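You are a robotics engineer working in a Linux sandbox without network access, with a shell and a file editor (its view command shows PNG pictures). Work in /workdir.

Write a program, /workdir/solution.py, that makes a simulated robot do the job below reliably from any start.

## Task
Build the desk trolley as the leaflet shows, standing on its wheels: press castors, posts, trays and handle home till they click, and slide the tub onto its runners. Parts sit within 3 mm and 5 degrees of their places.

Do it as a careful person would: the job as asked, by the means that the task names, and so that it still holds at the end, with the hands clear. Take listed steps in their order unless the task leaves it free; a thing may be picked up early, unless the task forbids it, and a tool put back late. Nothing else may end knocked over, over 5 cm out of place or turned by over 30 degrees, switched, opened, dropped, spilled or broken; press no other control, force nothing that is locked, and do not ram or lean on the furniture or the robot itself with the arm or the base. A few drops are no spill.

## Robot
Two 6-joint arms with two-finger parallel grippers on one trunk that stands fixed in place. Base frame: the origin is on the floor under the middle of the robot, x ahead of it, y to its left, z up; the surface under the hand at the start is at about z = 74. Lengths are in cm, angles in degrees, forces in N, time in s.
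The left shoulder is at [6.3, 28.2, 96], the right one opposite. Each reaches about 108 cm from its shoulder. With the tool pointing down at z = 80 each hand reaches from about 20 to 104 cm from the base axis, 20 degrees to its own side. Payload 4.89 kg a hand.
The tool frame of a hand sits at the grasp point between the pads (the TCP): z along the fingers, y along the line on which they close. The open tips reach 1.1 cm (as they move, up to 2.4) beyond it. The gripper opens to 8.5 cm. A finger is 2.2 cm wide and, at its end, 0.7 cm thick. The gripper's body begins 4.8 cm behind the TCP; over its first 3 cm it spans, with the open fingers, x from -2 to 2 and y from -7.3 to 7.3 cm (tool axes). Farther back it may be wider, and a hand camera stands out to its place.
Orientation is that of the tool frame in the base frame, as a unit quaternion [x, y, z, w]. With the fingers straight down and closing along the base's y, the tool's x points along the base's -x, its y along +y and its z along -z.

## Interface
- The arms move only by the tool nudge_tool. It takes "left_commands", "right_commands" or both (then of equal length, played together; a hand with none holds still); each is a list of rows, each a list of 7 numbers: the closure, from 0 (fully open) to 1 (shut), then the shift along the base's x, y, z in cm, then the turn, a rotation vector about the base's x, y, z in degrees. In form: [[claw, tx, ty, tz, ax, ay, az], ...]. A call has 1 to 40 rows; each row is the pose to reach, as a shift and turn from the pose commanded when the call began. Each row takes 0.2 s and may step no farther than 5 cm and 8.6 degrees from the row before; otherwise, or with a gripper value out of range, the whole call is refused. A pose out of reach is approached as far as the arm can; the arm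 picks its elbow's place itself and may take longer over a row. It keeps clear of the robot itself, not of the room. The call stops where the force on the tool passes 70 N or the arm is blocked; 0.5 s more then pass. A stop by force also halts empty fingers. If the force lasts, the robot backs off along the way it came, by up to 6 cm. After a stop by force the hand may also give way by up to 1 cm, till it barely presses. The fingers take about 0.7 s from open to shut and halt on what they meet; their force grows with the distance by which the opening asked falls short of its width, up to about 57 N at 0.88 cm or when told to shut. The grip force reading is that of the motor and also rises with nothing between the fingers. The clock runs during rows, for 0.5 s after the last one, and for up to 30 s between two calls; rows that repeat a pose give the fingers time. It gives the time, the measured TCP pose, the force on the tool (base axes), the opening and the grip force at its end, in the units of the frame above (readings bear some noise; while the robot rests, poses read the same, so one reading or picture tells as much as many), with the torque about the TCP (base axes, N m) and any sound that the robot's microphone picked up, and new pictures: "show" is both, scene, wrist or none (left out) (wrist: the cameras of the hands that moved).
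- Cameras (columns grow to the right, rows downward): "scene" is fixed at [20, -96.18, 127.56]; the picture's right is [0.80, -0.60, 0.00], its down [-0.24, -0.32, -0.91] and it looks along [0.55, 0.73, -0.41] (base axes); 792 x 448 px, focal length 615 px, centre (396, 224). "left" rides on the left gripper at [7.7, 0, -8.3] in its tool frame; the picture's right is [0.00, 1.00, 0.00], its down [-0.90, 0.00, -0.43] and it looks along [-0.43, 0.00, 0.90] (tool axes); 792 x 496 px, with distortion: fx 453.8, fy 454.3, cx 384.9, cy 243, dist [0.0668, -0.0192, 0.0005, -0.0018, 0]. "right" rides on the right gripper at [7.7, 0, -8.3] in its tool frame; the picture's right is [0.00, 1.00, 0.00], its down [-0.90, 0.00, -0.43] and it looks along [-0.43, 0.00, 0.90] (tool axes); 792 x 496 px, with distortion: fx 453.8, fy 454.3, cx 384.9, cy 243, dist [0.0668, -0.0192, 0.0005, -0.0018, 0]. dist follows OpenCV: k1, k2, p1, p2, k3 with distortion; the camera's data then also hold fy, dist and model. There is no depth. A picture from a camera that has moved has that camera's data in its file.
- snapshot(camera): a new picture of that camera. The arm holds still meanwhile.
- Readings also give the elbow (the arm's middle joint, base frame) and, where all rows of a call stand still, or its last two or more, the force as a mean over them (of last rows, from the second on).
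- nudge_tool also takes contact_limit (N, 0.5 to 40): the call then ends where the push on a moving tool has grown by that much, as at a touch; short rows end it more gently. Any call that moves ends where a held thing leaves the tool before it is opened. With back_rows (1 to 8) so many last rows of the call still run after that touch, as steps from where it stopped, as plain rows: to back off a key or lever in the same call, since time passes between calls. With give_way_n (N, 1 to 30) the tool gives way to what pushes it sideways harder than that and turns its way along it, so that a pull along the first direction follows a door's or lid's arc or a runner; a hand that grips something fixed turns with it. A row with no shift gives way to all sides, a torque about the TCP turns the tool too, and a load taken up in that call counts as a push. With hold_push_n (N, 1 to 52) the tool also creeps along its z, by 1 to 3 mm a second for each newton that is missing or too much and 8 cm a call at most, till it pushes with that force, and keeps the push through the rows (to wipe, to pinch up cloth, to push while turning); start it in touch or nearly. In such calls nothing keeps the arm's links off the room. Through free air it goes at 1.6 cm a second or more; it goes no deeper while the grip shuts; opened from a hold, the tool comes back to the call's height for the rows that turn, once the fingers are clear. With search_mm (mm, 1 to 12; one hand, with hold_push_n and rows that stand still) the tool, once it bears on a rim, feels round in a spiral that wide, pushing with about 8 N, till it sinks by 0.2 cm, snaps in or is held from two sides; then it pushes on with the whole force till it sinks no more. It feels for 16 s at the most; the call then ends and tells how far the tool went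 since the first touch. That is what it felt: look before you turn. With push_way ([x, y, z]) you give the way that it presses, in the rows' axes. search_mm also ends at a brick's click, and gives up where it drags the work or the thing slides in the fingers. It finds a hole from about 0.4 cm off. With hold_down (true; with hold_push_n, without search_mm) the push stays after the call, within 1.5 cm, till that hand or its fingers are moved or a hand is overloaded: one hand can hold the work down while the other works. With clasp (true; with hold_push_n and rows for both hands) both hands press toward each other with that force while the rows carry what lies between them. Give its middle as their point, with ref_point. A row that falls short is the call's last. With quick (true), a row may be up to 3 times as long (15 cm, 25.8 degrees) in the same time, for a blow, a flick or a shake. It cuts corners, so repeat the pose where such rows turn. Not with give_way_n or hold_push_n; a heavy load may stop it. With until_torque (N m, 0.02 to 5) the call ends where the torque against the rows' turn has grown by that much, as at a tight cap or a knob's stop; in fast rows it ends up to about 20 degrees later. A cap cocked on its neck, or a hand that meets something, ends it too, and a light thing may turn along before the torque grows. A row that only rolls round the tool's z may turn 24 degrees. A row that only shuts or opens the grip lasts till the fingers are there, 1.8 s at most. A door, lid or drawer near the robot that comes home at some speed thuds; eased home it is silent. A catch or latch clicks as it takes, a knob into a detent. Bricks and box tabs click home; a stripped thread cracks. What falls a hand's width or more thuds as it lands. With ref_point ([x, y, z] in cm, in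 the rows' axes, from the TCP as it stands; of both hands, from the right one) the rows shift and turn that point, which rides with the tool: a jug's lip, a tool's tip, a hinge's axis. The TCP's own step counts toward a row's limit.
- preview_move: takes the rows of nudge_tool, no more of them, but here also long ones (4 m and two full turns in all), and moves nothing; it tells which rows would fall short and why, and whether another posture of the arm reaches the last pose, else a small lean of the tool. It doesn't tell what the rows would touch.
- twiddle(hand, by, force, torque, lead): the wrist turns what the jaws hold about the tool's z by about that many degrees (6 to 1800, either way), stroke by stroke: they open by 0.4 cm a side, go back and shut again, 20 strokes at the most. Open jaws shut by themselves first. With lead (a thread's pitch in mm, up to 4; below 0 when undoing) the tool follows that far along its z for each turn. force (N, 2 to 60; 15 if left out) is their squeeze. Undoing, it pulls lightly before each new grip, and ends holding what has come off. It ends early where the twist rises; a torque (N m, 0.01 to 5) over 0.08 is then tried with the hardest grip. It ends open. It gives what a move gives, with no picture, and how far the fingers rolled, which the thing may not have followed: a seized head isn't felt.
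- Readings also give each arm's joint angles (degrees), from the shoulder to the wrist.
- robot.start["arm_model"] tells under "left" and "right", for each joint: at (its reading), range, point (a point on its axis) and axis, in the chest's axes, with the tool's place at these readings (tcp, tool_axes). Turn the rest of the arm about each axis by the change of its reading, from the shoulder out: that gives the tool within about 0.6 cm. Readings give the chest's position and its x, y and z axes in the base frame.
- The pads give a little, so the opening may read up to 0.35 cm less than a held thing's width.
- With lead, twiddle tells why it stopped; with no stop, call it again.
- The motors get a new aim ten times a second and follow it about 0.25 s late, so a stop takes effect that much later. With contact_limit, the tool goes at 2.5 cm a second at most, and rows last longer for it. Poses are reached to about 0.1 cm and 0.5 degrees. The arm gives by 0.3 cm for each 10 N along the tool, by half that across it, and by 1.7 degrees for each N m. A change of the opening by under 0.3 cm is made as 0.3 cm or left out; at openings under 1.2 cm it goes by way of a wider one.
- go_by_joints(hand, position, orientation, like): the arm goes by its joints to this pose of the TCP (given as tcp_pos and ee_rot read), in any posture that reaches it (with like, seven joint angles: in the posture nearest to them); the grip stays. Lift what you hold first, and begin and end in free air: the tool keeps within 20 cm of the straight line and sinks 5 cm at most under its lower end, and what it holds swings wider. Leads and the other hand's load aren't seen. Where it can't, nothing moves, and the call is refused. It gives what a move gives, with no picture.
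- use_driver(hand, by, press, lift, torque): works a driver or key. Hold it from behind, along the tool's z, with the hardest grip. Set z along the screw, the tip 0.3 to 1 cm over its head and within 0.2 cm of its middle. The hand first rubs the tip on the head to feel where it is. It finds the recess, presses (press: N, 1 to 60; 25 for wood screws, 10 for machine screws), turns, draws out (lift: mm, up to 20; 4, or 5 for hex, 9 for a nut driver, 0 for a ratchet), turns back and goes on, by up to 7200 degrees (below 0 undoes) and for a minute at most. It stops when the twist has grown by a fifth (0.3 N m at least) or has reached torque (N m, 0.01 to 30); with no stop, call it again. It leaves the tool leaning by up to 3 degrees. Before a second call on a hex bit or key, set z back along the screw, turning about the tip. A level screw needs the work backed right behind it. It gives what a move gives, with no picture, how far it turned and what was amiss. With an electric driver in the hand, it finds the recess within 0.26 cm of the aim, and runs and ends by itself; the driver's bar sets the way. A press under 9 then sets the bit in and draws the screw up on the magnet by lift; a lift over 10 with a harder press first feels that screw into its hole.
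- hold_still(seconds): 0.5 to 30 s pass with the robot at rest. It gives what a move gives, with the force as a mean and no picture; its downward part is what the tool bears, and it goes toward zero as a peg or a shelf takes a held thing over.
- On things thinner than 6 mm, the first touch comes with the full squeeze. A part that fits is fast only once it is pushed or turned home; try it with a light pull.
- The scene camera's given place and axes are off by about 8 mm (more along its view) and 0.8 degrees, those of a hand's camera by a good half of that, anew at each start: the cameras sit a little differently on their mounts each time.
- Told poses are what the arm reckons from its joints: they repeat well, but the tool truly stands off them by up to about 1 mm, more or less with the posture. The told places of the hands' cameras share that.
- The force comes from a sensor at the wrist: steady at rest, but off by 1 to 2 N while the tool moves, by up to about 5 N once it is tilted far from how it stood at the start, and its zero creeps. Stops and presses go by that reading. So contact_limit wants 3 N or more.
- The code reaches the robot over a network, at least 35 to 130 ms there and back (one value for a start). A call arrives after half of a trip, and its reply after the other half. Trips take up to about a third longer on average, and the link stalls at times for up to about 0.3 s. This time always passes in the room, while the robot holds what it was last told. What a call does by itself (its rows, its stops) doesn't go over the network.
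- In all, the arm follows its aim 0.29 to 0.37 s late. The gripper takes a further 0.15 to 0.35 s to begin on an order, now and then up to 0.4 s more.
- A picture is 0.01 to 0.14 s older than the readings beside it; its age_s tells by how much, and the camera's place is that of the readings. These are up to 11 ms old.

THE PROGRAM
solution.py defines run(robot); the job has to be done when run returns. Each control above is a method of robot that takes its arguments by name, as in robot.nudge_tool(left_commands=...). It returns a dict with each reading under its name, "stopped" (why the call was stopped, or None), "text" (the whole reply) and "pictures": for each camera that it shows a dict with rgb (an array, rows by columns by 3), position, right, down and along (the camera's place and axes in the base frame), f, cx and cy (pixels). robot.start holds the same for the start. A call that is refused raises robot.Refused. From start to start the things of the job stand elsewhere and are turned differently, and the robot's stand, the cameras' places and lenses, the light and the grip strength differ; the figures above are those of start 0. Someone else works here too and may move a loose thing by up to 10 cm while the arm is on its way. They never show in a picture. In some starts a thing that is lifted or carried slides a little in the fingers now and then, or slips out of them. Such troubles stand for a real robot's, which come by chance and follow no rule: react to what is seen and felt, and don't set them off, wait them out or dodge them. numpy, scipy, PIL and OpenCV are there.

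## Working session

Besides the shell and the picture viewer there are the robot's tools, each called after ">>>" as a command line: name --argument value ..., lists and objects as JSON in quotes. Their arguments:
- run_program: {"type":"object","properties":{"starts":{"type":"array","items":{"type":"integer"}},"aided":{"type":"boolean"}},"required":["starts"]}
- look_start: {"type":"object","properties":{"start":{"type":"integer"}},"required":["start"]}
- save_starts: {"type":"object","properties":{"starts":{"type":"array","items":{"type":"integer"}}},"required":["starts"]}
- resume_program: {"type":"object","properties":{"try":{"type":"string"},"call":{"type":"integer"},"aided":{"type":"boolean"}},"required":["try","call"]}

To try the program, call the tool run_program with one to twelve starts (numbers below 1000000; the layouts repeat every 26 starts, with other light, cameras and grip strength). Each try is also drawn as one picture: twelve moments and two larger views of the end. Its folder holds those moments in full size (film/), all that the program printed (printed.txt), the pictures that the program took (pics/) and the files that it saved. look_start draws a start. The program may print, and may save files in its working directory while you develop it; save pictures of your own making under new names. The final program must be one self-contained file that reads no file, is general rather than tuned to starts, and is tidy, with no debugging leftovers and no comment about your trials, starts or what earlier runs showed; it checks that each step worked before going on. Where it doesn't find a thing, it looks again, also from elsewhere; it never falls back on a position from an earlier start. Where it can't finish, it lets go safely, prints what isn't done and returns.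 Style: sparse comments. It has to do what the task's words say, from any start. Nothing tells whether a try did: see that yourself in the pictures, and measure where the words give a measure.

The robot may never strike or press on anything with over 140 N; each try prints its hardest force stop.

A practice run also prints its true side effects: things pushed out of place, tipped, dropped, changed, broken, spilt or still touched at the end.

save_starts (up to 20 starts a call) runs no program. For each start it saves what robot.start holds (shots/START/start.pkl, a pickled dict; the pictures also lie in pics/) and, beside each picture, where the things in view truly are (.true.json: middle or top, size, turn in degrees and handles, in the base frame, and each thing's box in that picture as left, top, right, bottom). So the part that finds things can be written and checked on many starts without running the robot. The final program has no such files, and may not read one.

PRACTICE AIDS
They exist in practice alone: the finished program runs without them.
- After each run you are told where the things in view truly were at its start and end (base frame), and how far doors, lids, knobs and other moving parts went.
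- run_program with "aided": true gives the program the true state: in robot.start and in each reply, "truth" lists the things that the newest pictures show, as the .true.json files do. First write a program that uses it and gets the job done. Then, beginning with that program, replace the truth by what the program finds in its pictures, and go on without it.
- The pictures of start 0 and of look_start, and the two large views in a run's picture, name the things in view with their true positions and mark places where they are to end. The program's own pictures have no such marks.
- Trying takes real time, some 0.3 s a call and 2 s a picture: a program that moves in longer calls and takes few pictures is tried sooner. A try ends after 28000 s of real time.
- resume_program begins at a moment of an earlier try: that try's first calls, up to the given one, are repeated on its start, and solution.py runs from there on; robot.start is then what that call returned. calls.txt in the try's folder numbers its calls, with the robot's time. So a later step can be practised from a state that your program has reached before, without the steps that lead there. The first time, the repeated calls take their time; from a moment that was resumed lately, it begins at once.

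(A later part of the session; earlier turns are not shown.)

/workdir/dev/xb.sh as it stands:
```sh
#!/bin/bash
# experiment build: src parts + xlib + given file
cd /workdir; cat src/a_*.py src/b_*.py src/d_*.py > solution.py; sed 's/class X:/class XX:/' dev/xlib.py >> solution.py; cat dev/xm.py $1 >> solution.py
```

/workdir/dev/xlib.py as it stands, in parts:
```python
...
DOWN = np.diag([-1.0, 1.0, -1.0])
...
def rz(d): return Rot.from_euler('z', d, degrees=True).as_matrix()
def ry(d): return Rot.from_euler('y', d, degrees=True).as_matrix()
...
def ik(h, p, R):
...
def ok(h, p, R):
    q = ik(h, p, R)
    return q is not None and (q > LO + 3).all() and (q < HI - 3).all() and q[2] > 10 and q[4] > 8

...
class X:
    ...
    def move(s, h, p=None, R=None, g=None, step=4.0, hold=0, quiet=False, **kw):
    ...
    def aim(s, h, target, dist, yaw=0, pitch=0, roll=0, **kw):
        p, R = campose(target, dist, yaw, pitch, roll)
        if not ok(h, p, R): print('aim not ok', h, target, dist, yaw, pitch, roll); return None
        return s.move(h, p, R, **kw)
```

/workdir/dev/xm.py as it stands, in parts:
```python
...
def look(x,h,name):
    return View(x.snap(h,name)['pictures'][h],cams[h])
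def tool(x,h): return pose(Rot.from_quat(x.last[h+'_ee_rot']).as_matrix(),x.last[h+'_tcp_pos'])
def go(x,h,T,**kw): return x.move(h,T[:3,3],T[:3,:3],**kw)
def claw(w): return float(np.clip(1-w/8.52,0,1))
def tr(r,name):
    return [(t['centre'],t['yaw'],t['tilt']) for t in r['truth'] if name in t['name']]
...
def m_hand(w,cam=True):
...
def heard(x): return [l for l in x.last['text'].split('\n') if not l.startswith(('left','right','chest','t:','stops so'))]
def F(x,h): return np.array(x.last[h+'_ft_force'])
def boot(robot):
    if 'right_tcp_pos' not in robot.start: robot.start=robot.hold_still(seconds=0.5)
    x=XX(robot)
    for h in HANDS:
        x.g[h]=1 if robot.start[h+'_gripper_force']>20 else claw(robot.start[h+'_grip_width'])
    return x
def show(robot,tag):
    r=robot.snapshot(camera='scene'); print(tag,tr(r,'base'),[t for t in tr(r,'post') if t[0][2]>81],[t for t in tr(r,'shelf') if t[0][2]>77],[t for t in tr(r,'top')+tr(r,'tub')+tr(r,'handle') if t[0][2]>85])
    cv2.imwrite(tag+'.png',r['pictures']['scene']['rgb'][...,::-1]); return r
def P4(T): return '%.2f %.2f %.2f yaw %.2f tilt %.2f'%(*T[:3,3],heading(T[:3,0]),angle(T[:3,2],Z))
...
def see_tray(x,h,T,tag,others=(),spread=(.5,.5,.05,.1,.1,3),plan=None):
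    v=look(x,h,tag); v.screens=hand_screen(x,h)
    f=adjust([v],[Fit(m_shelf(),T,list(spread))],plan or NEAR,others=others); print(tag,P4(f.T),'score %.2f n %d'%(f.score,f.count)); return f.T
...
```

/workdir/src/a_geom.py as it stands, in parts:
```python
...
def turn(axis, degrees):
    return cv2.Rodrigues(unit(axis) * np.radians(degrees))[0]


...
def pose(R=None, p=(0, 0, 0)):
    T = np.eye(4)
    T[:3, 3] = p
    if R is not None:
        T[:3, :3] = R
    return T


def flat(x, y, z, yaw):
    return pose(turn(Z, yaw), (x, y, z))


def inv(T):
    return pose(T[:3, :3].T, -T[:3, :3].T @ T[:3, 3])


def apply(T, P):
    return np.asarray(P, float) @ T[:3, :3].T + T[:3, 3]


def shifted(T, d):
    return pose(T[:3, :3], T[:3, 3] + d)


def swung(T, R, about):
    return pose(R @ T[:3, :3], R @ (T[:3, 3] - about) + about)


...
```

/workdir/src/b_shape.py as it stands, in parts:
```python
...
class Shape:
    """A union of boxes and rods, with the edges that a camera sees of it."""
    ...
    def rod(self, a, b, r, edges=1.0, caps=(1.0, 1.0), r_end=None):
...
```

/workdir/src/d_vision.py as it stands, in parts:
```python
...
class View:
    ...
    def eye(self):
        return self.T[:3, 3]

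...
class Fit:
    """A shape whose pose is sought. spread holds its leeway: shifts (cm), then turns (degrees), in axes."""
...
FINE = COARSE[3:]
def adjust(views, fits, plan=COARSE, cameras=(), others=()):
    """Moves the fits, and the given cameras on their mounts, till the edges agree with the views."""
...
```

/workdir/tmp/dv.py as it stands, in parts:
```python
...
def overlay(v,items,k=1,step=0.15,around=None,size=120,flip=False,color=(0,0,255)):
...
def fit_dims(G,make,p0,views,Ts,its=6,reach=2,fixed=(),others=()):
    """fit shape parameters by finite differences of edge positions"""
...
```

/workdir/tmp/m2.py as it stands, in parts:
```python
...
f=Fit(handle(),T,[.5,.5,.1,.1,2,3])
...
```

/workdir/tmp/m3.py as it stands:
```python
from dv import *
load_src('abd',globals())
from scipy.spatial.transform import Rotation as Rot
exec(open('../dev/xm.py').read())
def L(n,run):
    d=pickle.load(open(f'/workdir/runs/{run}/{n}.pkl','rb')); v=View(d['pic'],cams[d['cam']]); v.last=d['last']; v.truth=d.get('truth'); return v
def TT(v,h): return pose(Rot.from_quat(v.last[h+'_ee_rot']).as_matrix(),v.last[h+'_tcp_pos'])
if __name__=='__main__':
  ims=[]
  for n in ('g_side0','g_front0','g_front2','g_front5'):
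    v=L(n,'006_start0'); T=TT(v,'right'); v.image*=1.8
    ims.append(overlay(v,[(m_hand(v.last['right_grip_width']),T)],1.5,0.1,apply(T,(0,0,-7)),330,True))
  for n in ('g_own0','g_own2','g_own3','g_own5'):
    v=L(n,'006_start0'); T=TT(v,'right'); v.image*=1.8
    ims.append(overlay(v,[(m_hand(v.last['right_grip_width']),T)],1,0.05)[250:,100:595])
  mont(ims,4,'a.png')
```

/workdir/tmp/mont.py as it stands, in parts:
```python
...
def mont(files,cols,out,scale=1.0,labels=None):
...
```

>>> resume_program --try "022_start0" --call 280 --aided true

```text
start 0: the program ran to its end; ended at 528 s after 106 calls; force stops 0; side effects: none; picture: runs/023_start0/film.png
truly, at the start (base frame, cm): desk trolley base middle [81.5, -11.5, 75.3], turned -90.0 degrees; small hanging tub middle [68.2, -46.8, 75.8], turned -91.0 degrees; small castor middle [65.5, -22.8, 74.7], turned -5.0 degrees; small castor middle [68.9, -17.8, 74.7], turned -5.0 degrees; small castor middle [84.4, -33.4, 74.7], turned 143.0 degrees; small castor middle [63.6, -16.3, 74.7], turned -46.0 degrees; short post middle [64.3, 33.3, 79.5], turned -92.0 degrees; short post middle [64.1, 28.3, 79.5], turned -92.0 degrees; short post middle [63.9, 23.3, 79.5], turned -92.0 degrees; short post middle [63.7, 18.3, 79.5], turned -92.0 degrees; desk trolley shelf middle [92.6, 27.0, 75.3], turned -26.0 degrees; desk trolley top middle [93.9, -50.8, 75.8], turned 162.0 degrees; small push handle middle [74.6, 7.1, 78.3], turned -94.0 degrees; short post middle [69.7, 33.1, 79.5], turned -92.0 degrees; short post middle [69.5, 28.1, 79.5], turned -92.0 degrees; short post middle [69.3, 23.1, 79.5], turned -92.0 degrees
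truly, at the end (base frame, cm): desk trolley base middle [71.2, -12.5, 80.4], turned 92.0 degrees; small hanging tub middle [68.2, -46.8, 75.8], turned -91.0 degrees; short post middle [76.5, -3.1, 95.5], turned -77.0 degrees; short post middle [77.2, -21.4, 95.5], turned -85.0 degrees; short post middle [76.6, -3.1, 85.4], turned -76.0 degrees; short post middle [77.2, -21.5, 85.4], turned -85.0 degrees; desk trolley shelf middle [71.2, -12.5, 90.5], turned -88.0 degrees; desk trolley top middle [71.2, -12.5, 100.1], turned -88.0 degrees; small push handle middle [74.6, 7.1, 78.3], turned -94.0 degrees; short post middle [65.1, -3.5, 95.5], turned -82.0 degrees; short post middle [65.8, -21.9, 95.5], turned -91.0 degrees; short post middle [65.2, -3.5, 85.4], turned -81.0 degrees; short post middle [65.8, -21.9, 85.4], turned -91.0 degrees; small castor hood middle [65.1, -21.5, 76.2], turned to 76.4 degrees (shut 0.0, open 360.0); small castor wheel middle [65.0, -21.5, 75.5], turned to 22.6 degrees (shut 0.0, open 360.0); small castor hood middle [77.7, -22.0, 76.2], turned to 15.6 degrees (shut 0.0, open 360.0)
truly, parts that move: small castor hood turns from 0 (shut) to 360 (open) degrees: -72.9 at the start, -73.7 to -72.9 on the way, -73.7 at the end; small castor hood turns from 0 (shut) to 360 (open) degrees: 28.4 at the start, 28.4 to 28.4 on the way, 28.4 at the end; small castor hood turns from 0 (shut) to 360 (open) degrees: -70.9 at the start, -71.4 to -67.8 on the way, -68.3 at the end; small castor hood turns from 0 (shut) to 360 (open) degrees: 30.2 at the start, 30 to 32.5 on the way, 32.4 at the end; small castor hood turns from 0 (shut) to 360 (open) degrees: 48.6 at the start, -79.4 to 54.8 on the way, 45.6 at the end; small castor wheel turns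 from 0 (shut) to 360 (open) degrees: 5.7 at the start, -5.2 to 52.7 on the way, 22.6 at the end; small castor hood turns from 0 (shut) to 360 (open) degrees: 45.6 at the start, 45.6 to 45.6 on the way, 45.6 at the end; small castor hood turns from 0 (shut) to 360 (open) degrees: 98.1 at the start, 98.1 to 98.1 on the way, 98.1 at the end
[ 0.1 -0.2 10.6] ['heard: snap']
b2 71.72 -11.95 89.20 yaw 91.75 tilt 0.00 score 0.57 n 426
q2 71.70 -11.96 89.20 yaw 91.65 tilt 0.00 score 0.59 n 292
   0.3 [ 0.   -0.02 -0.29] [-0.5 -0.2 -0.2] []
   0.9 [ 0.   -0.01 -0.9 ] [0.  0.1 0. ] []
   1.3 [-0.01 -0.02 -1.02] [-0.4  0.2  4.5] []
   1.8 [ 0.   -0.02 -1.05] [-0.4  0.4 10.6] []
   2.2 [ 0.03 -0.   -1.17] [ 0.2  0.2 16. ] ['heard: snap']
b3 71.65 -12.00 89.20 yaw 91.79 tilt 0.00 score 0.56 n 417
q3 71.71 -12.03 89.20 yaw 92.86 tilt 0.00 score 0.32 n 299
   0.3 [-0.02 -0.02 -0.18] [-0.3  0.1  1.1] []
   0.9 [-0.06 -0.01 -0.55] [-0.2  0.4  5.2] []
   1.3 [-0.08  0.   -0.72] [-0.6  0.4 11.2] []
   1.8 [ 0.01 -0.01 -1.12] [-0.5  0.6 12.3] ['heard: snap']
b4 71.61 -12.05 89.20 yaw 91.39 tilt 0.00 score 0.50 n 371
s [([71.7, -12.0, 80.4], 91.0, 0)] [([77.1, -2.6, 95.5], -77.0, 0), ([77.6, -21.0, 95.5], -86.0, 0), ([77.2, -2.6, 85.4], -76.0, 0), ([77.6, -21.0, 85.4], -86.0, 0), ([65.7, -3.0, 95.5], -82.0, 0), ([66.2, -21.3, 95.5], -92.0, 0), ([65.8, -2.9, 85.4], -81.0, 0), ([66.2, -21.3, 85.4], -92.0, 0)] [([71.7, -12.0, 90.5], -88.0, 0)] []
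t0 93.87 -50.76 75.10 yaw 162.15 tilt 0.00 score 0.65 n 546
0.65
t1 78.84 -45.69 107.12 yaw 162.25 tilt 0.61 score 0.68 n 296
[[ 1.   -0.   -0.    0.04]
 [ 0.    1.    0.01 -0.01]
 [ 0.   -0.01  1.    0.01]]
71.61 -12.05 100.30 yaw -88.61 tilt 0.00 True
tp0 [([71.7, -12.0, 80.4], 91.0, 0)] [([77.1, -2.6, 95.5], -77.0, 0), ([77.6, -21.0, 95.5], -86.0, 0), ([77.2, -2.6, 85.4], -76.0, 0), ([77.6, -21.0, 85.4], -86.0, 0), ([65.7, -3.0, 95.5], -82.0, 0), ([66.2, -21.3, 95.5], -92.0, 0), ([65.8, -2.9, 85.4], -81.0, 0), ([66.2, -21.3, 85.4], -92.0, 0)] [([71.7, -12.0, 90.5], -88.0, 0)] [([71.7, -12.0, 102.0], -88.0, 0)]
0 [0.08 0.01 0.  ] [-0.4  0.3  0.3] []
0.3 [ 0.09  0.02 -0.37] [ 0.1  0.7 -0.4] []
0.6 [ 0.09  0.02 -0.63] [-0.6 -0.2  0.3] []
0.9 [ 0.06 -0.03 -0.82] [-0.5  0.9  1.3] []
1.2 [ 0.01  0.02 -0.85] [-0.2  0.5  6.7] []
1.5 [ 0.03  0.03 -0.94] [-0.1  0.  11.1] []
   0 [0.06 0.01 0.13] [-0.7 -0.3  3.2] []
   0.6 [0.08 0.02 0.1 ] [-1.1 -0.6 12.8] []
   1.2 [ 0.08  0.01 -0.02] [-0.6  1.1 22.6] ['heard: snap']
tp1 [([71.2, -12.5, 80.4], 92.0, 0)] [([76.5, -3.1, 95.5], -77.0, 0), ([77.2, -21.4, 95.5], -85.0, 0), ([76.6, -3.1, 85.4], -76.0, 0), ([77.2, -21.5, 85.4], -85.0, 0), ([65.1, -3.5, 95.5], -82.0, 0), ([65.8, -21.9, 95.5], -91.0, 0), ([65.2, -3.5, 85.4], -81.0, 0), ([65.8, -21.9, 85.4], -91.0, 0)] [([71.2, -12.5, 90.5], -88.0, 0)] [([71.2, -12.5, 100.1], -88.0, 0)]
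```

```bash
cd /workdir
cat > dev/e13.py <<'EOF'
def run(robot):
    x=boot(robot); h='right'
    H=pose(turn(Z,-94)@turn(Y,2),(74.65,8.3,75.95))
    bar=apply(H,(2.4,0,4.8)); G=pose(rz(-4)@DOWN,bar+[0,0,0.8])
    x.move(h,[66,-8,112],g=claw(4)); x.move(h,[68,6,106],G[:3,:3]); go(x,h,shifted(G,[0,0,8])); look(x,h,'h_above'); go(x,h,G,step=2,hold=1); x.move(h,g=1,hold=5); print(x.last[h+'_grip_width'])
    held=inv(tool(x,h))@H; pickle.dump(held,open('held.pkl','wb'))
    go(x,h,shifted(G,[0,0,6]),step=1); look(x,h,'h_own'); x.move(h,[55,8,100],DOWN)
    for i,yaw in enumerate((0,45,90,135,180-25)):
        x.move(h,R=rz(yaw)@DOWN); x.aim('left',apply(tool(x,h)@held,(1,0,2)),22,-70,85 if i%2==0 else 60); look(x,'left','h_side%d'%i)
    x.move('left',[50,35,105],DOWN); x.move(h,R=DOWN); x.move(h,[55,8,114]); x.move(h,[58,-22,114])
EOF
dev/xb.sh dev/e13.py; tail -1 runs/023_start0/calls.txt
```

```text
386 528.2 s snapshot
```

>>> resume_program --try "023_start0" --call 386 --aided true

```text
start 0: the program ran to its end; ended at 576 s after 29 calls; force stops 0; side effects: dt handle is still touched; picture: runs/024_start0/film.png
truly, at the start (base frame, cm): desk trolley base middle [81.5, -11.5, 75.3], turned -90.0 degrees; small hanging tub middle [68.2, -46.8, 75.8], turned -91.0 degrees; small castor middle [65.5, -22.8, 74.7], turned -5.0 degrees; small castor middle [68.9, -17.8, 74.7], turned -5.0 degrees; small castor middle [84.4, -33.4, 74.7], turned 143.0 degrees; small castor middle [63.6, -16.3, 74.7], turned -46.0 degrees; short post middle [64.3, 33.3, 79.5], turned -92.0 degrees; short post middle [64.1, 28.3, 79.5], turned -92.0 degrees; short post middle [63.9, 23.3, 79.5], turned -92.0 degrees; short post middle [63.7, 18.3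, 79.5], turned -92.0 degrees; desk trolley shelf middle [92.6, 27.0, 75.3], turned -26.0 degrees; desk trolley top middle [93.9, -50.8, 75.8], turned 162.0 degrees; small push handle middle [74.6, 7.1, 78.3], turned -94.0 degrees; short post middle [69.7, 33.1, 79.5], turned -92.0 degrees; short post middle [69.5, 28.1, 79.5], turned -92.0 degrees; short post middle [69.3, 23.1, 79.5], turned -92.0 degrees
truly, at the end (base frame, cm): desk trolley base middle [71.1, -12.5, 80.4], turned 91.0 degrees; small hanging tub middle [68.2, -46.8, 75.8], turned -91.0 degrees; small castor middle [65.2, -3.4, 78.2], turned 142.0 degrees; small castor middle [65.6, -21.8, 78.2], turned -129.0 degrees; small castor middle [76.6, -3.2, 78.2], turned 43.0 degrees; short post middle [76.5, -3.1, 95.5], turned -81.0 degrees; short post middle [77.0, -21.5, 95.5], turned -86.0 degrees; short post middle [76.6, -3.2, 85.4], turned -76.0 degrees; short post middle [77.0, -21.5, 85.4], turned -86.0 degrees; desk trolley shelf middle [71.1, -12.5, 90.5], turned -89.0 degrees; desk trolley top middle [71.1, -12.5, 100.1], turned -89.0 degrees; small push handle middle [57.8, -20.9, 110.4], turned -90.0 degrees; short post middle [65.1, -3.4, 95.5], turned -82.0 degrees; short post middle [65.6, -21.8, 95.5], turned -92.0 degrees; short post middle [65.2, -3.4, 85.4], turned -81.0 degrees; short post middle [65.6, -21.8, 85.4], turned -92.0 degrees
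truly, parts that move: small castor hood turns from 0 (shut) to 360 (open) degrees: -71 at the start, -79.7 to 101.7 on the way, -74.4 at the end; small castor wheel turns from 0 (shut) to 360 (open) degrees: 20.3 at the start, 0.2 to 20.3 on the way, 0.2 at the end
1.56
```

```bash
cd /workdir/tmp; cat > m5.py <<'EOF'
from m3 import *
import inspect
def dflt(f): return {k:v.default for k,v in inspect.signature(f).parameters.items()}
def handle(b=5.7,L=1.2,rp=0.78,rc=1.0,hc=1.1,r=0.8,z1=1.7,x2=1.7,z2=4.0,x3=2.2,z3=4.6,y3=5.3,x4=2.4,z4=4.8,y4=4.2):
    s=Shape()
    for k in (-1,1):
        s.rod((0,k*b,0),(0,k*b,hc),rc,caps=(1,.5)).rod((0,k*b,-L),(0,k*b,0),rp,caps=(1,0))
        pts=[(0,k*b,hc),(0,k*b,z1),(x2,k*b,z2),(x3,k*y3,z3),(x4,k*y4,z4)]
        for a,c in zip(pts,pts[1:]): s.rod(a,c,r,caps=(0,0))
    s.rod((x4,-y4,z4),(x4,y4,z4),r,caps=(0,0))
    return s
held=pickle.load(open('../runs/024_start0/held.pkl','rb'))
vs=[L('h_side%d'%i,'024_start0') for i in range(5)]
# express all views in the right tool frame
for v in vs:
    T=TT(v,'right'); v.told=inv(T)@v.told; v.screens=[(m_hand(1.56),np.eye(4))]
p=dflt(handle); f=Fit(handle(),held,[.5,.5,.5,3,3,3])
adjust(vs,[f],((8,False),(6,False))+FINE)
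for it in range(8):
    adjust(vs,[f],FINE)
    p=fit_dims(globals(),handle,p,vs,[f.T],2,(8,6,5,4,3,3,2,2)[it],fixed=('b',))
    f.shape=handle(**p)
print({k:round(float(v),3) for k,v in p.items()},f.score); print(inv(held)@f.T)
ims=[overlay(v,[(f.shape,f.T)],1.8,0.12,apply(f.T,(1,0,2)),340,True) for v in vs]+[cv2.imread('../runs/024_start0/h_own.png')[::-1,::-1][:,90:702]]
mont(ims,3,'a.png')
EOF
python m5.py
```

```text
{'b': 5.7, 'L': 1.131, 'rp': 0.796, 'rc': 1.029, 'hc': 1.222, 'r': 0.809, 'z1': 2.185, 'x2': 1.411, 'z2': 3.994, 'x3': 2.128, 'z3': 4.528, 'y3': 5.257, 'x4': 2.368, 'z4': 4.706, 'y4': 4.443} 0.5734511030753113
[[ 1.   -0.01 -0.   -0.02]
 [ 0.01  1.   -0.   -0.08]
 [ 0.    0.    1.   -0.07]
 [ 0.    0.    0.    1.  ]]
```

View /workdir/tmp/a.png

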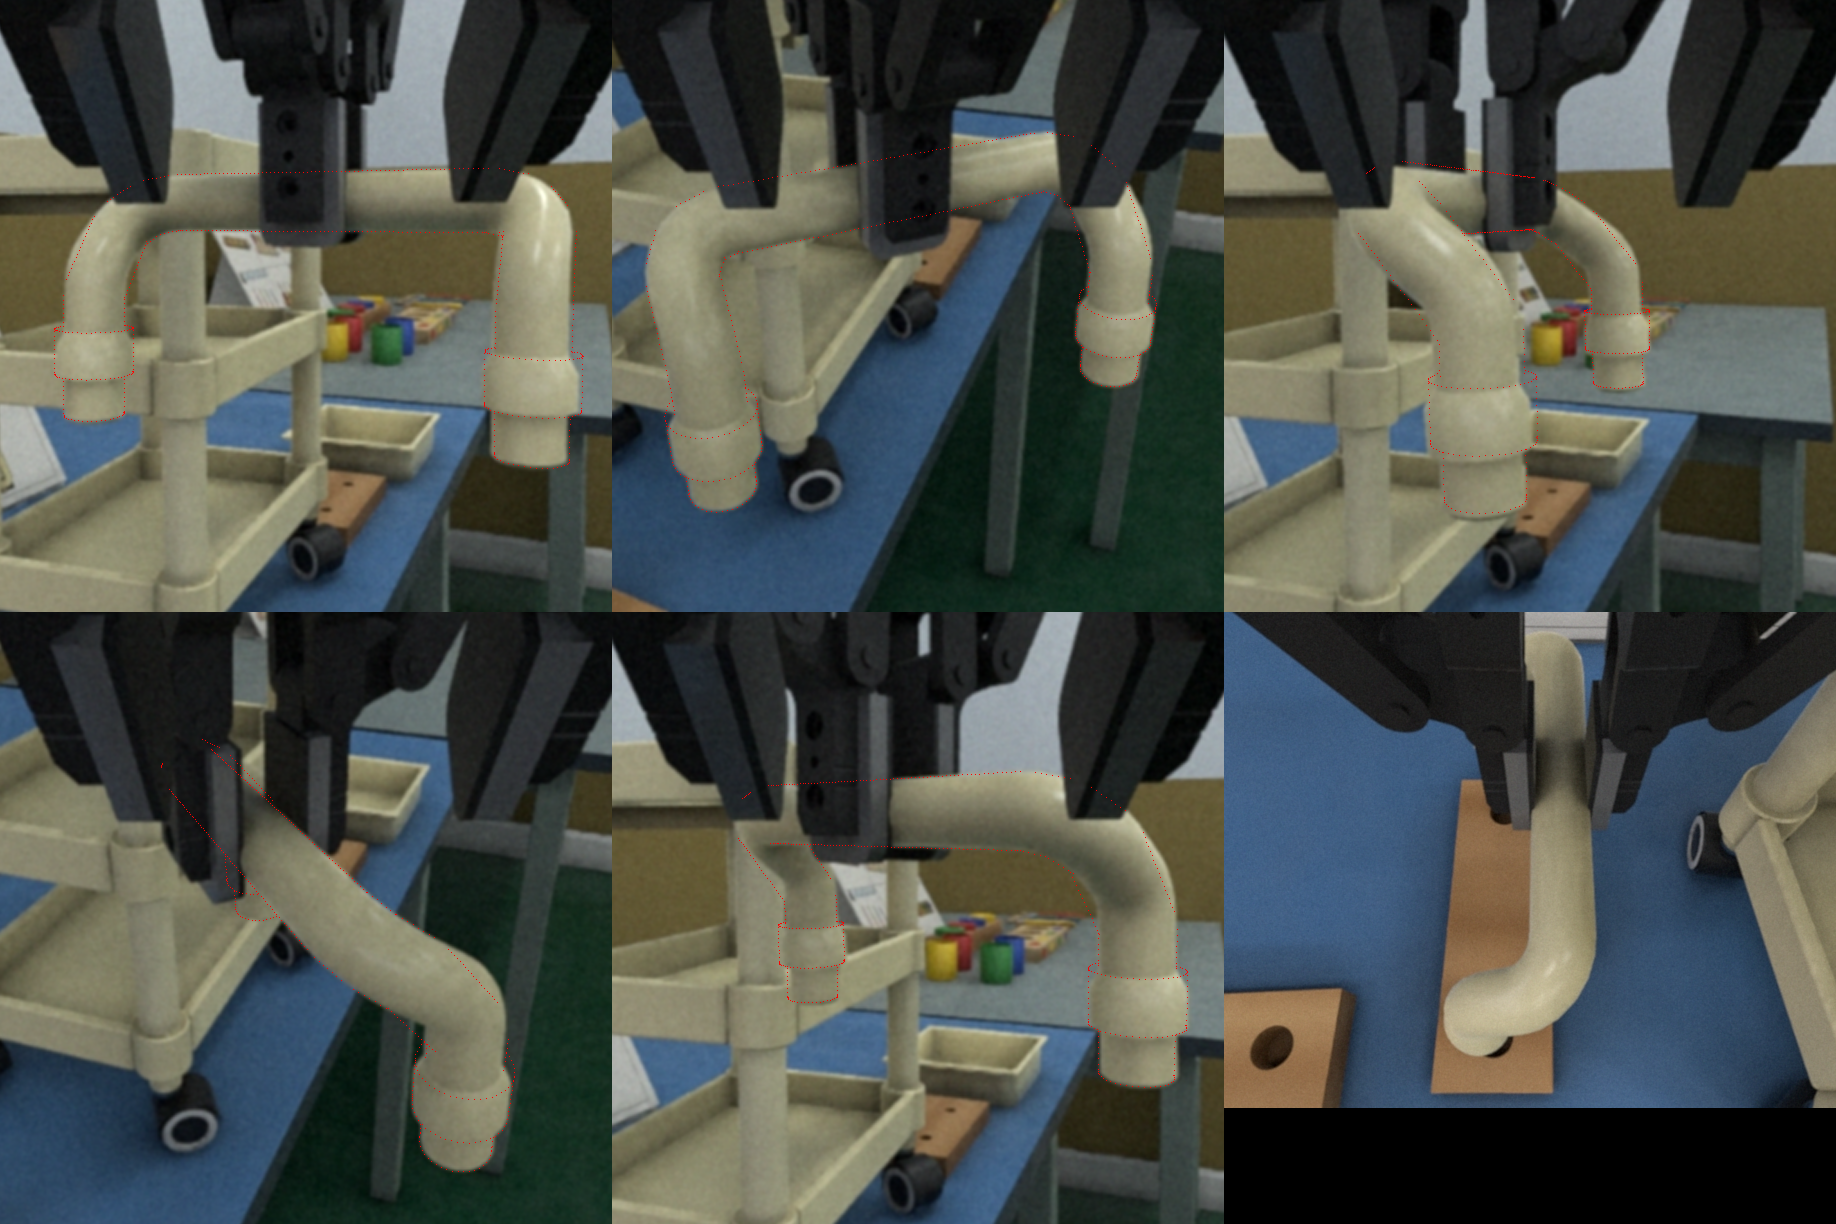

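```bash
cd /workdir
cat > dev/e14.py <<'EOF'
def run(robot):
    x=boot(robot); h='right'
    held=pickle.load(open('/workdir/runs/024_start0/held.pkl','rb'))@pose(turn(Z,0.5),(-.02,-.08,-.07))
    S=flat(71.1,-12.5,99.33,-89)
    x.aim('left',[71,-12,100],28,-40,45); S=see_tray(x,'left',S,'b0',spread=(.5,.5,.001,.01,.01,3)); x.move('left',[55,25,110],DOWN)
    goal=S@pose(None,(9.2,0,2.6))@inv(held)
    go(x,h,shifted(goal,[0,0,4])); go(x,h,shifted(goal,[0,0,1.6]),hold=1); f0=F(x,h); look(x,h,'h_over')
    for dz in (-1.0,-0.6,-0.3,0,0.4,0.8,1.2,1.6,2.0,2.4):
        T=shifted(goal,[0,0,-dz]); go(x,h,T,hold=1); f=F(x,h)-f0; s=heard(x)
        r=robot.snapshot(camera='scene') if dz>0.3 else dict(truth=[])
        print(dz,tool(x,h)[:3,3]-goal[:3,3],f,x.last[h+'_torque'],s,tr(r,'base'),tr(r,'handle'))
        if f[2]>42 or s: break
    x.move(h,tool(x,h)[:3,3]); x.move(h,g=claw(4),hold=4); x.move(h,x.p[h]+[0,0,5]); show(robot,'hd')
    x.move(h,[60,-35,112],DOWN)
    U=flat(68.12,-46.72,74,-90.6)
    G=pose(U[:3,:3]@DOWN,apply(U,(0,-5.75,3.6+0.3)))
    go(x,h,shifted(G,[0,0,10]),g=claw(3)); go(x,h,G,step=2,hold=1,contact_limit=6); f0=F(x,h); x.move(h,g=1,hold=5); print('tub',x.last[h+'_grip_width'],F(x,h)-f0)
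    held=inv(tool(x,h))@U; pickle.dump(held,open('held.pkl','wb'))
    go(x,h,shifted(G,[0,0,10])); print(F(x,h)-f0); look(x,h,'u_own'); go(x,h,shifted(G,[-14,0,22])); 
    x.aim('left',apply(tool(x,h)@held,(0,-3,2)),26,-85,85); look(x,'left','u_side'); r=show(robot,'u'); print(P4(tool(x,h)@held@pose(None,(0,0,1.8))))
EOF
dev/xb.sh dev/e14.py; tail -1 runs/024_start0/calls.txt
```

```text
415 576.2 s nudge_tool
```

>>> resume_program --try "024_start0" --call 415 --aided true

```text
start 0: the program ran to its end; ended at 620 s after 36 calls; force stops 0; side effects: dt tub is still touched; picture: runs/025_start0/film.png
truly, at the start (base frame, cm): desk trolley base middle [81.5, -11.5, 75.3], turned -90.0 degrees; small hanging tub middle [68.2, -46.8, 75.8], turned -91.0 degrees; small castor middle [65.5, -22.8, 74.7], turned -5.0 degrees; small castor middle [68.9, -17.8, 74.7], turned -5.0 degrees; small castor middle [84.4, -33.4, 74.7], turned 143.0 degrees; small castor middle [63.6, -16.3, 74.7], turned -46.0 degrees; short post middle [64.3, 33.3, 79.5], turned -92.0 degrees; short post middle [64.1, 28.3, 79.5], turned -92.0 degrees; short post middle [63.9, 23.3, 79.5], turned -92.0 degrees; short post middle [63.7, 18.3, 79.5], turned -92.0 degrees; desk trolley shelf middle [92.6, 27.0, 75.3], turned -26.0 degrees; desk trolley top middle [93.9, -50.8, 75.8], turned 162.0 degrees; small push handle middle [74.6, 7.1, 78.3], turned -94.0 degrees; short post middle [69.7, 33.1, 79.5], turned -92.0 degrees; short post middle [69.5, 28.1, 79.5], turned -92.0 degrees; short post middle [69.3, 23.1, 79.5], turned -92.0 degrees
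truly, at the end (base frame, cm): desk trolley base middle [71.3, -12.3, 80.4], turned 91.0 degrees; small hanging tub middle [54.2, -46.8, 97.5], turned -90.0 degrees; short post middle [77.1, -21.5, 95.5], turned -87.0 degrees; short post middle [77.1, -21.5, 85.4], turned -87.0 degrees; desk trolley shelf middle [71.3, -12.3, 90.5], turned -89.0 degrees; desk trolley top middle [71.3, -12.3, 100.1], turned -89.0 degrees; small push handle middle [71.5, -22.8, 104.5], turned -89.0 degrees; short post middle [65.5, -3.2, 85.4], turned -82.0 degrees; small castor hood middle [65.0, -21.4, 76.2], turned to 63.4 degrees (shut 0.0, open 360.0); small castor wheel middle [64.9, -21.4, 75.5], turned to 16.1 degrees (shut 0.0, open 360.0); castor block middle [69.5, -32.0, 74.8], turned -90.0 degrees; small castor wheel middle [77.8, -22.0, 75.5], turned to -6.6 degrees (shut 0.0, open 360.0); small castor hood middle [65.0, -3.7, 76.2], turned to -83.5 degrees (shut 0.0, open 360.0); small castor wheel middle [64.9, -3.8, 75.5], turned to 17.6 degrees (shut 0.0, open 360.0)
truly, parts that move: small castor hood turns from 0 (shut) to 360 (open) degrees: 70.7 at the start, -74.5 to 77 on the way, 63.4 at the end; small castor wheel turns from 0 (shut) to 360 (open) degrees: 20.3 at the start, -6.6 to 20.3 on the way, 16.1 at the end; small castor hood turns from 0 (shut) to 360 (open) degrees: 77 at the start, 71.9 to 77 on the way, 71.9 at the end; small castor hood turns from 0 (shut) to 360 (open) degrees: -74.4 at the start, -74.4 to -74.4 on the way, -74.4 at the end; small castor hood turns from 0 (shut) to 360 (open) degrees: 1.4 at the start, 1.4 to 1.4 on the way, 1.4 at the end; small castor hood turns from 0 (shut) to 360 (open) degrees: 1.1 at the start, -0.7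 to 1.1 on the way, -0.6 at the end; small castor hood turns from 0 (shut) to 360 (open) degrees: 71.8 at the start, 71.8 to 71.8 on the way, 71.8 at the end; small castor hood turns from 0 (shut) to 360 (open) degrees: 10.2 at the start, 10.2 to 10.6 on the way, 10.6 at the end
b0 71.01 -12.52 99.33 yaw -88.60 tilt 0.00 score 0.48 n 421
-1.0 [0.02 0.05 1.  ] [-0.4  0.5 -0.5] [-0.11, 0.04, -0.01] [] [] []
-0.6 [0.04 0.05 0.62] [-0.4 -0.3  0. ] [0.03, 0.04, 0.01] [] [] []
-0.3 [0.04 0.04 0.3 ] [-0.4  0.2  0.3] [-0.02, 0.05, 0.02] [] [] []
0 [0.04 0.03 0.16] [-0.4  0.   3.5] [-0.08, 0.05, 0.01] [] [] []
0.4 [0.04 0.03 0.09] [-1.   0.   8.1] [-0.14, 0.0, 0.02] [] [([71.2, -12.5, 80.4], 91.0, 0)] [([71.3, -23.0, 104.5], -89.0, 2)]
0.8 [0.03 0.02 0.05] [-1.2 -0.5 15. ] [-0.02, 0.07, 0.04] [] [([71.2, -12.5, 80.4], 91.0, 0)] [([71.3, -23.0, 104.4], -89.0, 2)]
1.2 [ 0.03  0.02 -0.09] [-0.7 -1.1 21.5] [0.1, 0.17, 0.0] [] [([71.2, -12.3, 80.4], 91.0, 0)] [([71.4, -22.9, 104.4], -89.0, 4)]
1.6 [ 0.07  0.02 -0.2 ] [-0.5 -1.1 26.7] [0.03, 0.25, 0.01] [] [([71.2, -12.1, 80.4], 91.0, 0)] [([71.4, -22.9, 104.3], -89.0, 5)]
2.0 [ 0.08  0.06 -0.23] [-0.6 -1.1 35.1] [0.01, 0.13, 0.02] [] [([71.3, -12.0, 80.4], 91.0, 0)] [([71.4, -22.8, 104.3], -89.0, 6)]
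2.4 [ 0.13  0.04 -0.26] [-1.7 -1.9 40.5] [-0.01, 0.03, 0.02] [] [([71.3, -12.0, 80.4], 91.0, 0)] [([71.5, -22.8, 104.3], -89.0, 6)]
hd [([71.3, -12.3, 80.4], 91.0, 0)] [([76.9, -3.1, 95.5], -82.0, 0), ([77.1, -21.5, 95.5], -87.0, 0), ([76.9, -3.1, 85.4], -77.0, 0), ([77.1, -21.5, 85.4], -87.0, 0), ([65.5, -3.2, 95.5], -83.0, 0), ([65.7, -21.6, 95.5], -93.0, 0), ([65.5, -3.2, 85.4], -82.0, 0), ([65.7, -21.6, 85.4], -92.0, 0)] [([71.3, -12.3, 90.5], -89.0, 0)] [([71.3, -12.3, 100.1], -89.0, 0), ([71.5, -22.8, 104.5], -89.0, 0)]
tub 0.65 [0.3 0.4 3. ]
[ 0.4 -0.1 -0.8]
u [([71.3, -12.3, 80.4], 91.0, 0)] [([77.1, -21.5, 95.5], -87.0, 0), ([77.1, -21.5, 85.4], -87.0, 0), ([65.5, -3.2, 85.4], -82.0, 0)] [([71.3, -12.3, 90.5], -89.0, 0)] [([71.3, -12.3, 100.1], -89.0, 0), ([54.2, -46.8, 97.5], -90.0, 3), ([71.5, -22.8, 104.5], -89.0, 0)]
53.99 -46.67 97.62 yaw -90.60 tilt 0.92
```

```bash
cd /workdir
python - <<'EOF'
s=open('dev/e14.py').read()
a=s.index("    for dz in (-1.0"); b=s.index("    x.move(h,tool(x,h)[:3,3]); x.move(h,g=claw(4),hold=4)")
s=s[:a]+'''    bar=apply(goal@held,(2.37,0,4.71)); ax=-S[:3,1]; roll=0
    go(x,h,shifted(goal,[0,0,0.3]),hold=1)
    def moment(): return (np.array(x.last[h+'_torque'])+np.cross(tool(x,h)[:3,3]-bar,F(x,h))/100)@ax
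    m0=moment()
    for dz in (0,0.3,0.6,0.9,1.2,1.5,1.8,2.1,2.4):
        roll=dz*8
        T=shifted(swung(goal,turn(ax,roll),bar),[0,0,-dz]); go(x,h,T,hold=1); f=F(x,h)-f0; s=heard(x); m=moment()-m0
        r=robot.snapshot(camera='scene') if dz>0.3 else dict(truth=[])
        print(dz,roll,f,'m',round(-m,2),'want',round(f[2]*.0237,2),s,tr(r,'base'),tr(r,'handle'))
        if f[2]>42 or s: break
    go(x,h,tool(x,h))
'''+s[b:]
open('dev/e15.py','w').write(s)
EOF
dev/xb.sh dev/e15.py
```

```text
(no output)
```

>>> resume_program --try "024_start0" --call 415 --aided true

```text
start 0: the program ran to its end; ended at 621 s after 38 calls; force stops 0; side effects: dt tub is still touched; picture: runs/026_start0/film.png
truly, at the start (base frame, cm): desk trolley base middle [81.5, -11.5, 75.3], turned -90.0 degrees; small hanging tub middle [68.2, -46.8, 75.8], turned -91.0 degrees; small castor middle [65.5, -22.8, 74.7], turned -5.0 degrees; small castor middle [68.9, -17.8, 74.7], turned -5.0 degrees; small castor middle [84.4, -33.4, 74.7], turned 143.0 degrees; small castor middle [63.6, -16.3, 74.7], turned -46.0 degrees; short post middle [64.3, 33.3, 79.5], turned -92.0 degrees; short post middle [64.1, 28.3, 79.5], turned -92.0 degrees; short post middle [63.9, 23.3, 79.5], turned -92.0 degrees; short post middle [63.7, 18.3, 79.5], turned -92.0 degrees; desk trolley shelf middle [92.6, 27.0, 75.3], turned -26.0 degrees; desk trolley top middle [93.9, -50.8, 75.8], turned 162.0 degrees; small push handle middle [74.6, 7.1, 78.3], turned -94.0 degrees; short post middle [69.7, 33.1, 79.5], turned -92.0 degrees; short post middle [69.5, 28.1, 79.5], turned -92.0 degrees; short post middle [69.3, 23.1, 79.5], turned -92.0 degrees
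truly, at the end (base frame, cm): desk trolley base middle [71.5, -11.9, 80.4], turned 91.0 degrees; small hanging tub middle [54.2, -46.7, 97.5], turned -90.0 degrees; short post middle [77.4, -21.0, 95.5], turned -87.0 degrees; short post middle [77.4, -21.0, 85.4], turned -86.0 degrees; desk trolley shelf middle [71.5, -11.9, 90.5], turned -89.0 degrees; desk trolley top middle [71.5, -11.9, 100.1], turned -89.0 degrees; small push handle middle [71.7, -22.3, 104.5], turned -89.0 degrees; short post middle [65.7, -2.8, 85.4], turned -82.0 degrees; small castor hood middle [65.2, -21.3, 76.2], turned to 40.8 degrees (shut 0.0, open 360.0); small castor wheel middle [65.1, -21.3, 75.5], turned to 25.6 degrees (shut 0.0, open 360.0); castor block middle [69.5, -32.0, 74.8], turned -90.0 degrees; small castor hood middle [65.3, -3.4, 76.2], turned to -95.1 degrees (shut 0.0, open 360.0); small castor wheel middle [65.2, -3.5, 75.5], turned to 26.3 degrees (shut 0.0, open 360.0)
truly, parts that move: small castor hood turns from 0 (shut) to 360 (open) degrees: 77 at the start, 40.8 to 77 on the way, 40.8 at the end; small castor hood turns from 0 (shut) to 360 (open) degrees: -74.4 at the start, -74.4 to -74.4 on the way, -74.4 at the end; small castor hood turns from 0 (shut) to 360 (open) degrees: 77 at the start, 77 to 77 on the way, 77 at the end; small castor wheel turns from 0 (shut) to 360 (open) degrees: 14.7 at the start, -8.2 to 25.6 on the way, 25.6 at the end; small castor hood turns from 0 (shut) to 360 (open) degrees: 1.4 at the start, 1.4 to 1.4 on the way, 1.4 at the end; small castor hood turns from 0 (shut) to 360 (open) degrees: 3.8 at the start, 3.8 to 7.8 on the way, 7.8 at the end; small castor hood turns from 0 (shut) to 360 (open) degrees: 72.9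 at the start, 70.2 to 72.9 on the way, 70.2 at the end; small castor hood turns from 0 (shut) to 360 (open) degrees: 69.7 at the start, 69.4 to 69.7 on the way, 69.4 at the end
b0 71.03 -12.42 99.33 yaw -88.31 tilt 0.00 score 0.51 n 452
0 0 [-0.5 -0.5  3.6] m -0.0 want 0.09 [] [] []
0.3 2.4 [0.8 0.2 8.8] m 0.29 want 0.21 [] [] []
0.6 4.8 [ 0.3 -0.1 13.2] m 0.27 want 0.31 [] [([71.3, -12.4, 80.4], 91.0, 0)] [([71.5, -22.9, 104.5], -89.0, 0)]
0.9 7.2 [ 0.6 -1.2 18.8] m 0.25 want 0.45 [] [([71.2, -12.4, 80.4], 91.0, 0)] [([71.5, -22.9, 104.5], -89.0, 0)]
1.2 9.6 [ 0.9 -0.6 20.5] m 0.16 want 0.49 [] [([71.3, -12.2, 80.4], 91.0, 0)] [([71.5, -22.8, 104.4], -89.0, 3)]
1.5 12.0 [ 1.5  0.3 23.1] m 0.13 want 0.55 [] [([71.2, -11.9, 80.4], 91.0, 0)] [([71.4, -22.6, 104.3], -89.0, 5)]
1.8 14.4 [ 0.4 -0.3 28.5] m 0.26 want 0.68 [] [([71.2, -11.8, 80.4], 91.0, 0)] [([71.5, -22.6, 104.3], -89.0, 6)]
2.1 16.8 [ 2.1  0.  33.1] m 0.13 want 0.78 [] [([71.2, -11.8, 80.4], 91.0, 0)] [([71.5, -22.5, 104.3], -89.0, 6)]
2.4 19.2 [ 1.5 -1.2 39.3] m 0.25 want 0.93 [] [([71.3, -11.6, 80.4], 91.0, 0)] [([71.5, -22.5, 104.3], -89.0, 6)]
hd [([71.5, -11.9, 80.4], 91.0, 0)] [([77.1, -2.6, 95.5], -82.0, 0), ([77.4, -21.0, 95.5], -87.0, 0), ([77.1, -2.6, 85.4], -77.0, 0), ([77.4, -21.0, 85.4], -86.0, 0), ([65.7, -2.8, 95.5], -83.0, 0), ([66.0, -21.2, 95.5], -92.0, 0), ([65.7, -2.8, 85.4], -82.0, 0), ([66.0, -21.2, 85.4], -92.0, 0)] [([71.5, -11.9, 90.5], -89.0, 0)] [([71.5, -11.9, 100.1], -89.0, 0), ([71.7, -22.3, 104.5], -89.0, 0)]
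tub 0.65 [-0.3  0.8  3.4]
[ 0.5  0.6 -1.2]
u [([71.5, -11.9, 80.4], 91.0, 0)] [([77.4, -21.0, 95.5], -87.0, 0), ([77.4, -21.0, 85.4], -86.0, 0), ([65.7, -2.8, 85.4], -82.0, 0)] [([71.5, -11.9, 90.5], -89.0, 0)] [([71.5, -11.9, 100.1], -89.0, 0), ([54.2, -46.7, 97.5], -90.0, 3), ([71.7, -22.3, 104.5], -89.0, 0)]
54.05 -46.67 97.54 yaw -90.60 tilt 0.81
```

```bash
cd /workdir
tail -14 runs/026_start0/calls.txt; cat > dev/e16.py <<'EOF'
def run(robot):
    x=boot(robot); h='right'
    S=flat(71.5,-11.9,99.33,-89)
    x.move(h,x.p[h]+[0,0,2])
    for side in (-1,1):
        H=S@pose(None,(9.2,0,2.7))
        R=H[:3,:3]@ry(-25)@DOWN; G=pose(R,apply(H,(0,side*5.7,1.9))-R[:,2]*1.7)
        if not ok(h,G[:3,3]-R[:,2]*5,R): R=R@rz(180); G=pose(R,G[:3,3])
        print(ik(h,G[:3,3],R))
        go(x,h,shifted(G,-R[:,2]*6),g=claw(3.4)); go(x,h,G,step=2,hold=1,contact_limit=5); f0=F(x,h); look(x,h,'leg%d'%side); x.move(h,g=1,hold=5); print('w',x.last[h+'_grip_width'],F(x,h)-f0)
        for dz in (0.3,0.6,0.9,1.2,1.5,1.8,2.1,2.4,2.7,3.0):
            go(x,h,shifted(G,[0,0,-dz]),hold=1); f=F(x,h)-f0; s=heard(x)
            r=robot.snapshot(camera='scene') if dz in (.9,1.5,2.1,2.7) else dict(truth=[])
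            print(dz,tool(x,h)[:3,3]-G[:3,3],f,x.last[h+'_torque'],s,tr(r,'base'),tr(r,'handle'))
            if f[2]>45 or s: break
        go(x,h,tool(x,h)); x.move(h,g=claw(3.4),hold=4); go(x,h,shifted(G,-R[:,2]*6)); r=show(robot,'hd')
        if s: break
        S=flat(*tr(r,'top')[0][0][:2],99.33,-89)
EOF
dev/xb.sh dev/e16.py
```

```text
440 598.2 s nudge_tool
441 600.3 s nudge_tool
442 601.4 s nudge_tool
443 601.4 s snapshot
444 603.1 s nudge_tool
445 606.5 s nudge_tool
446 611.3 s nudge_tool
447 613.8 s nudge_tool
448 615.1 s nudge_tool
449 615.2 s snapshot
450 617.0 s nudge_tool
451 620.8 s nudge_tool
452 620.9 s snapshot
453 621.1 s snapshot
```

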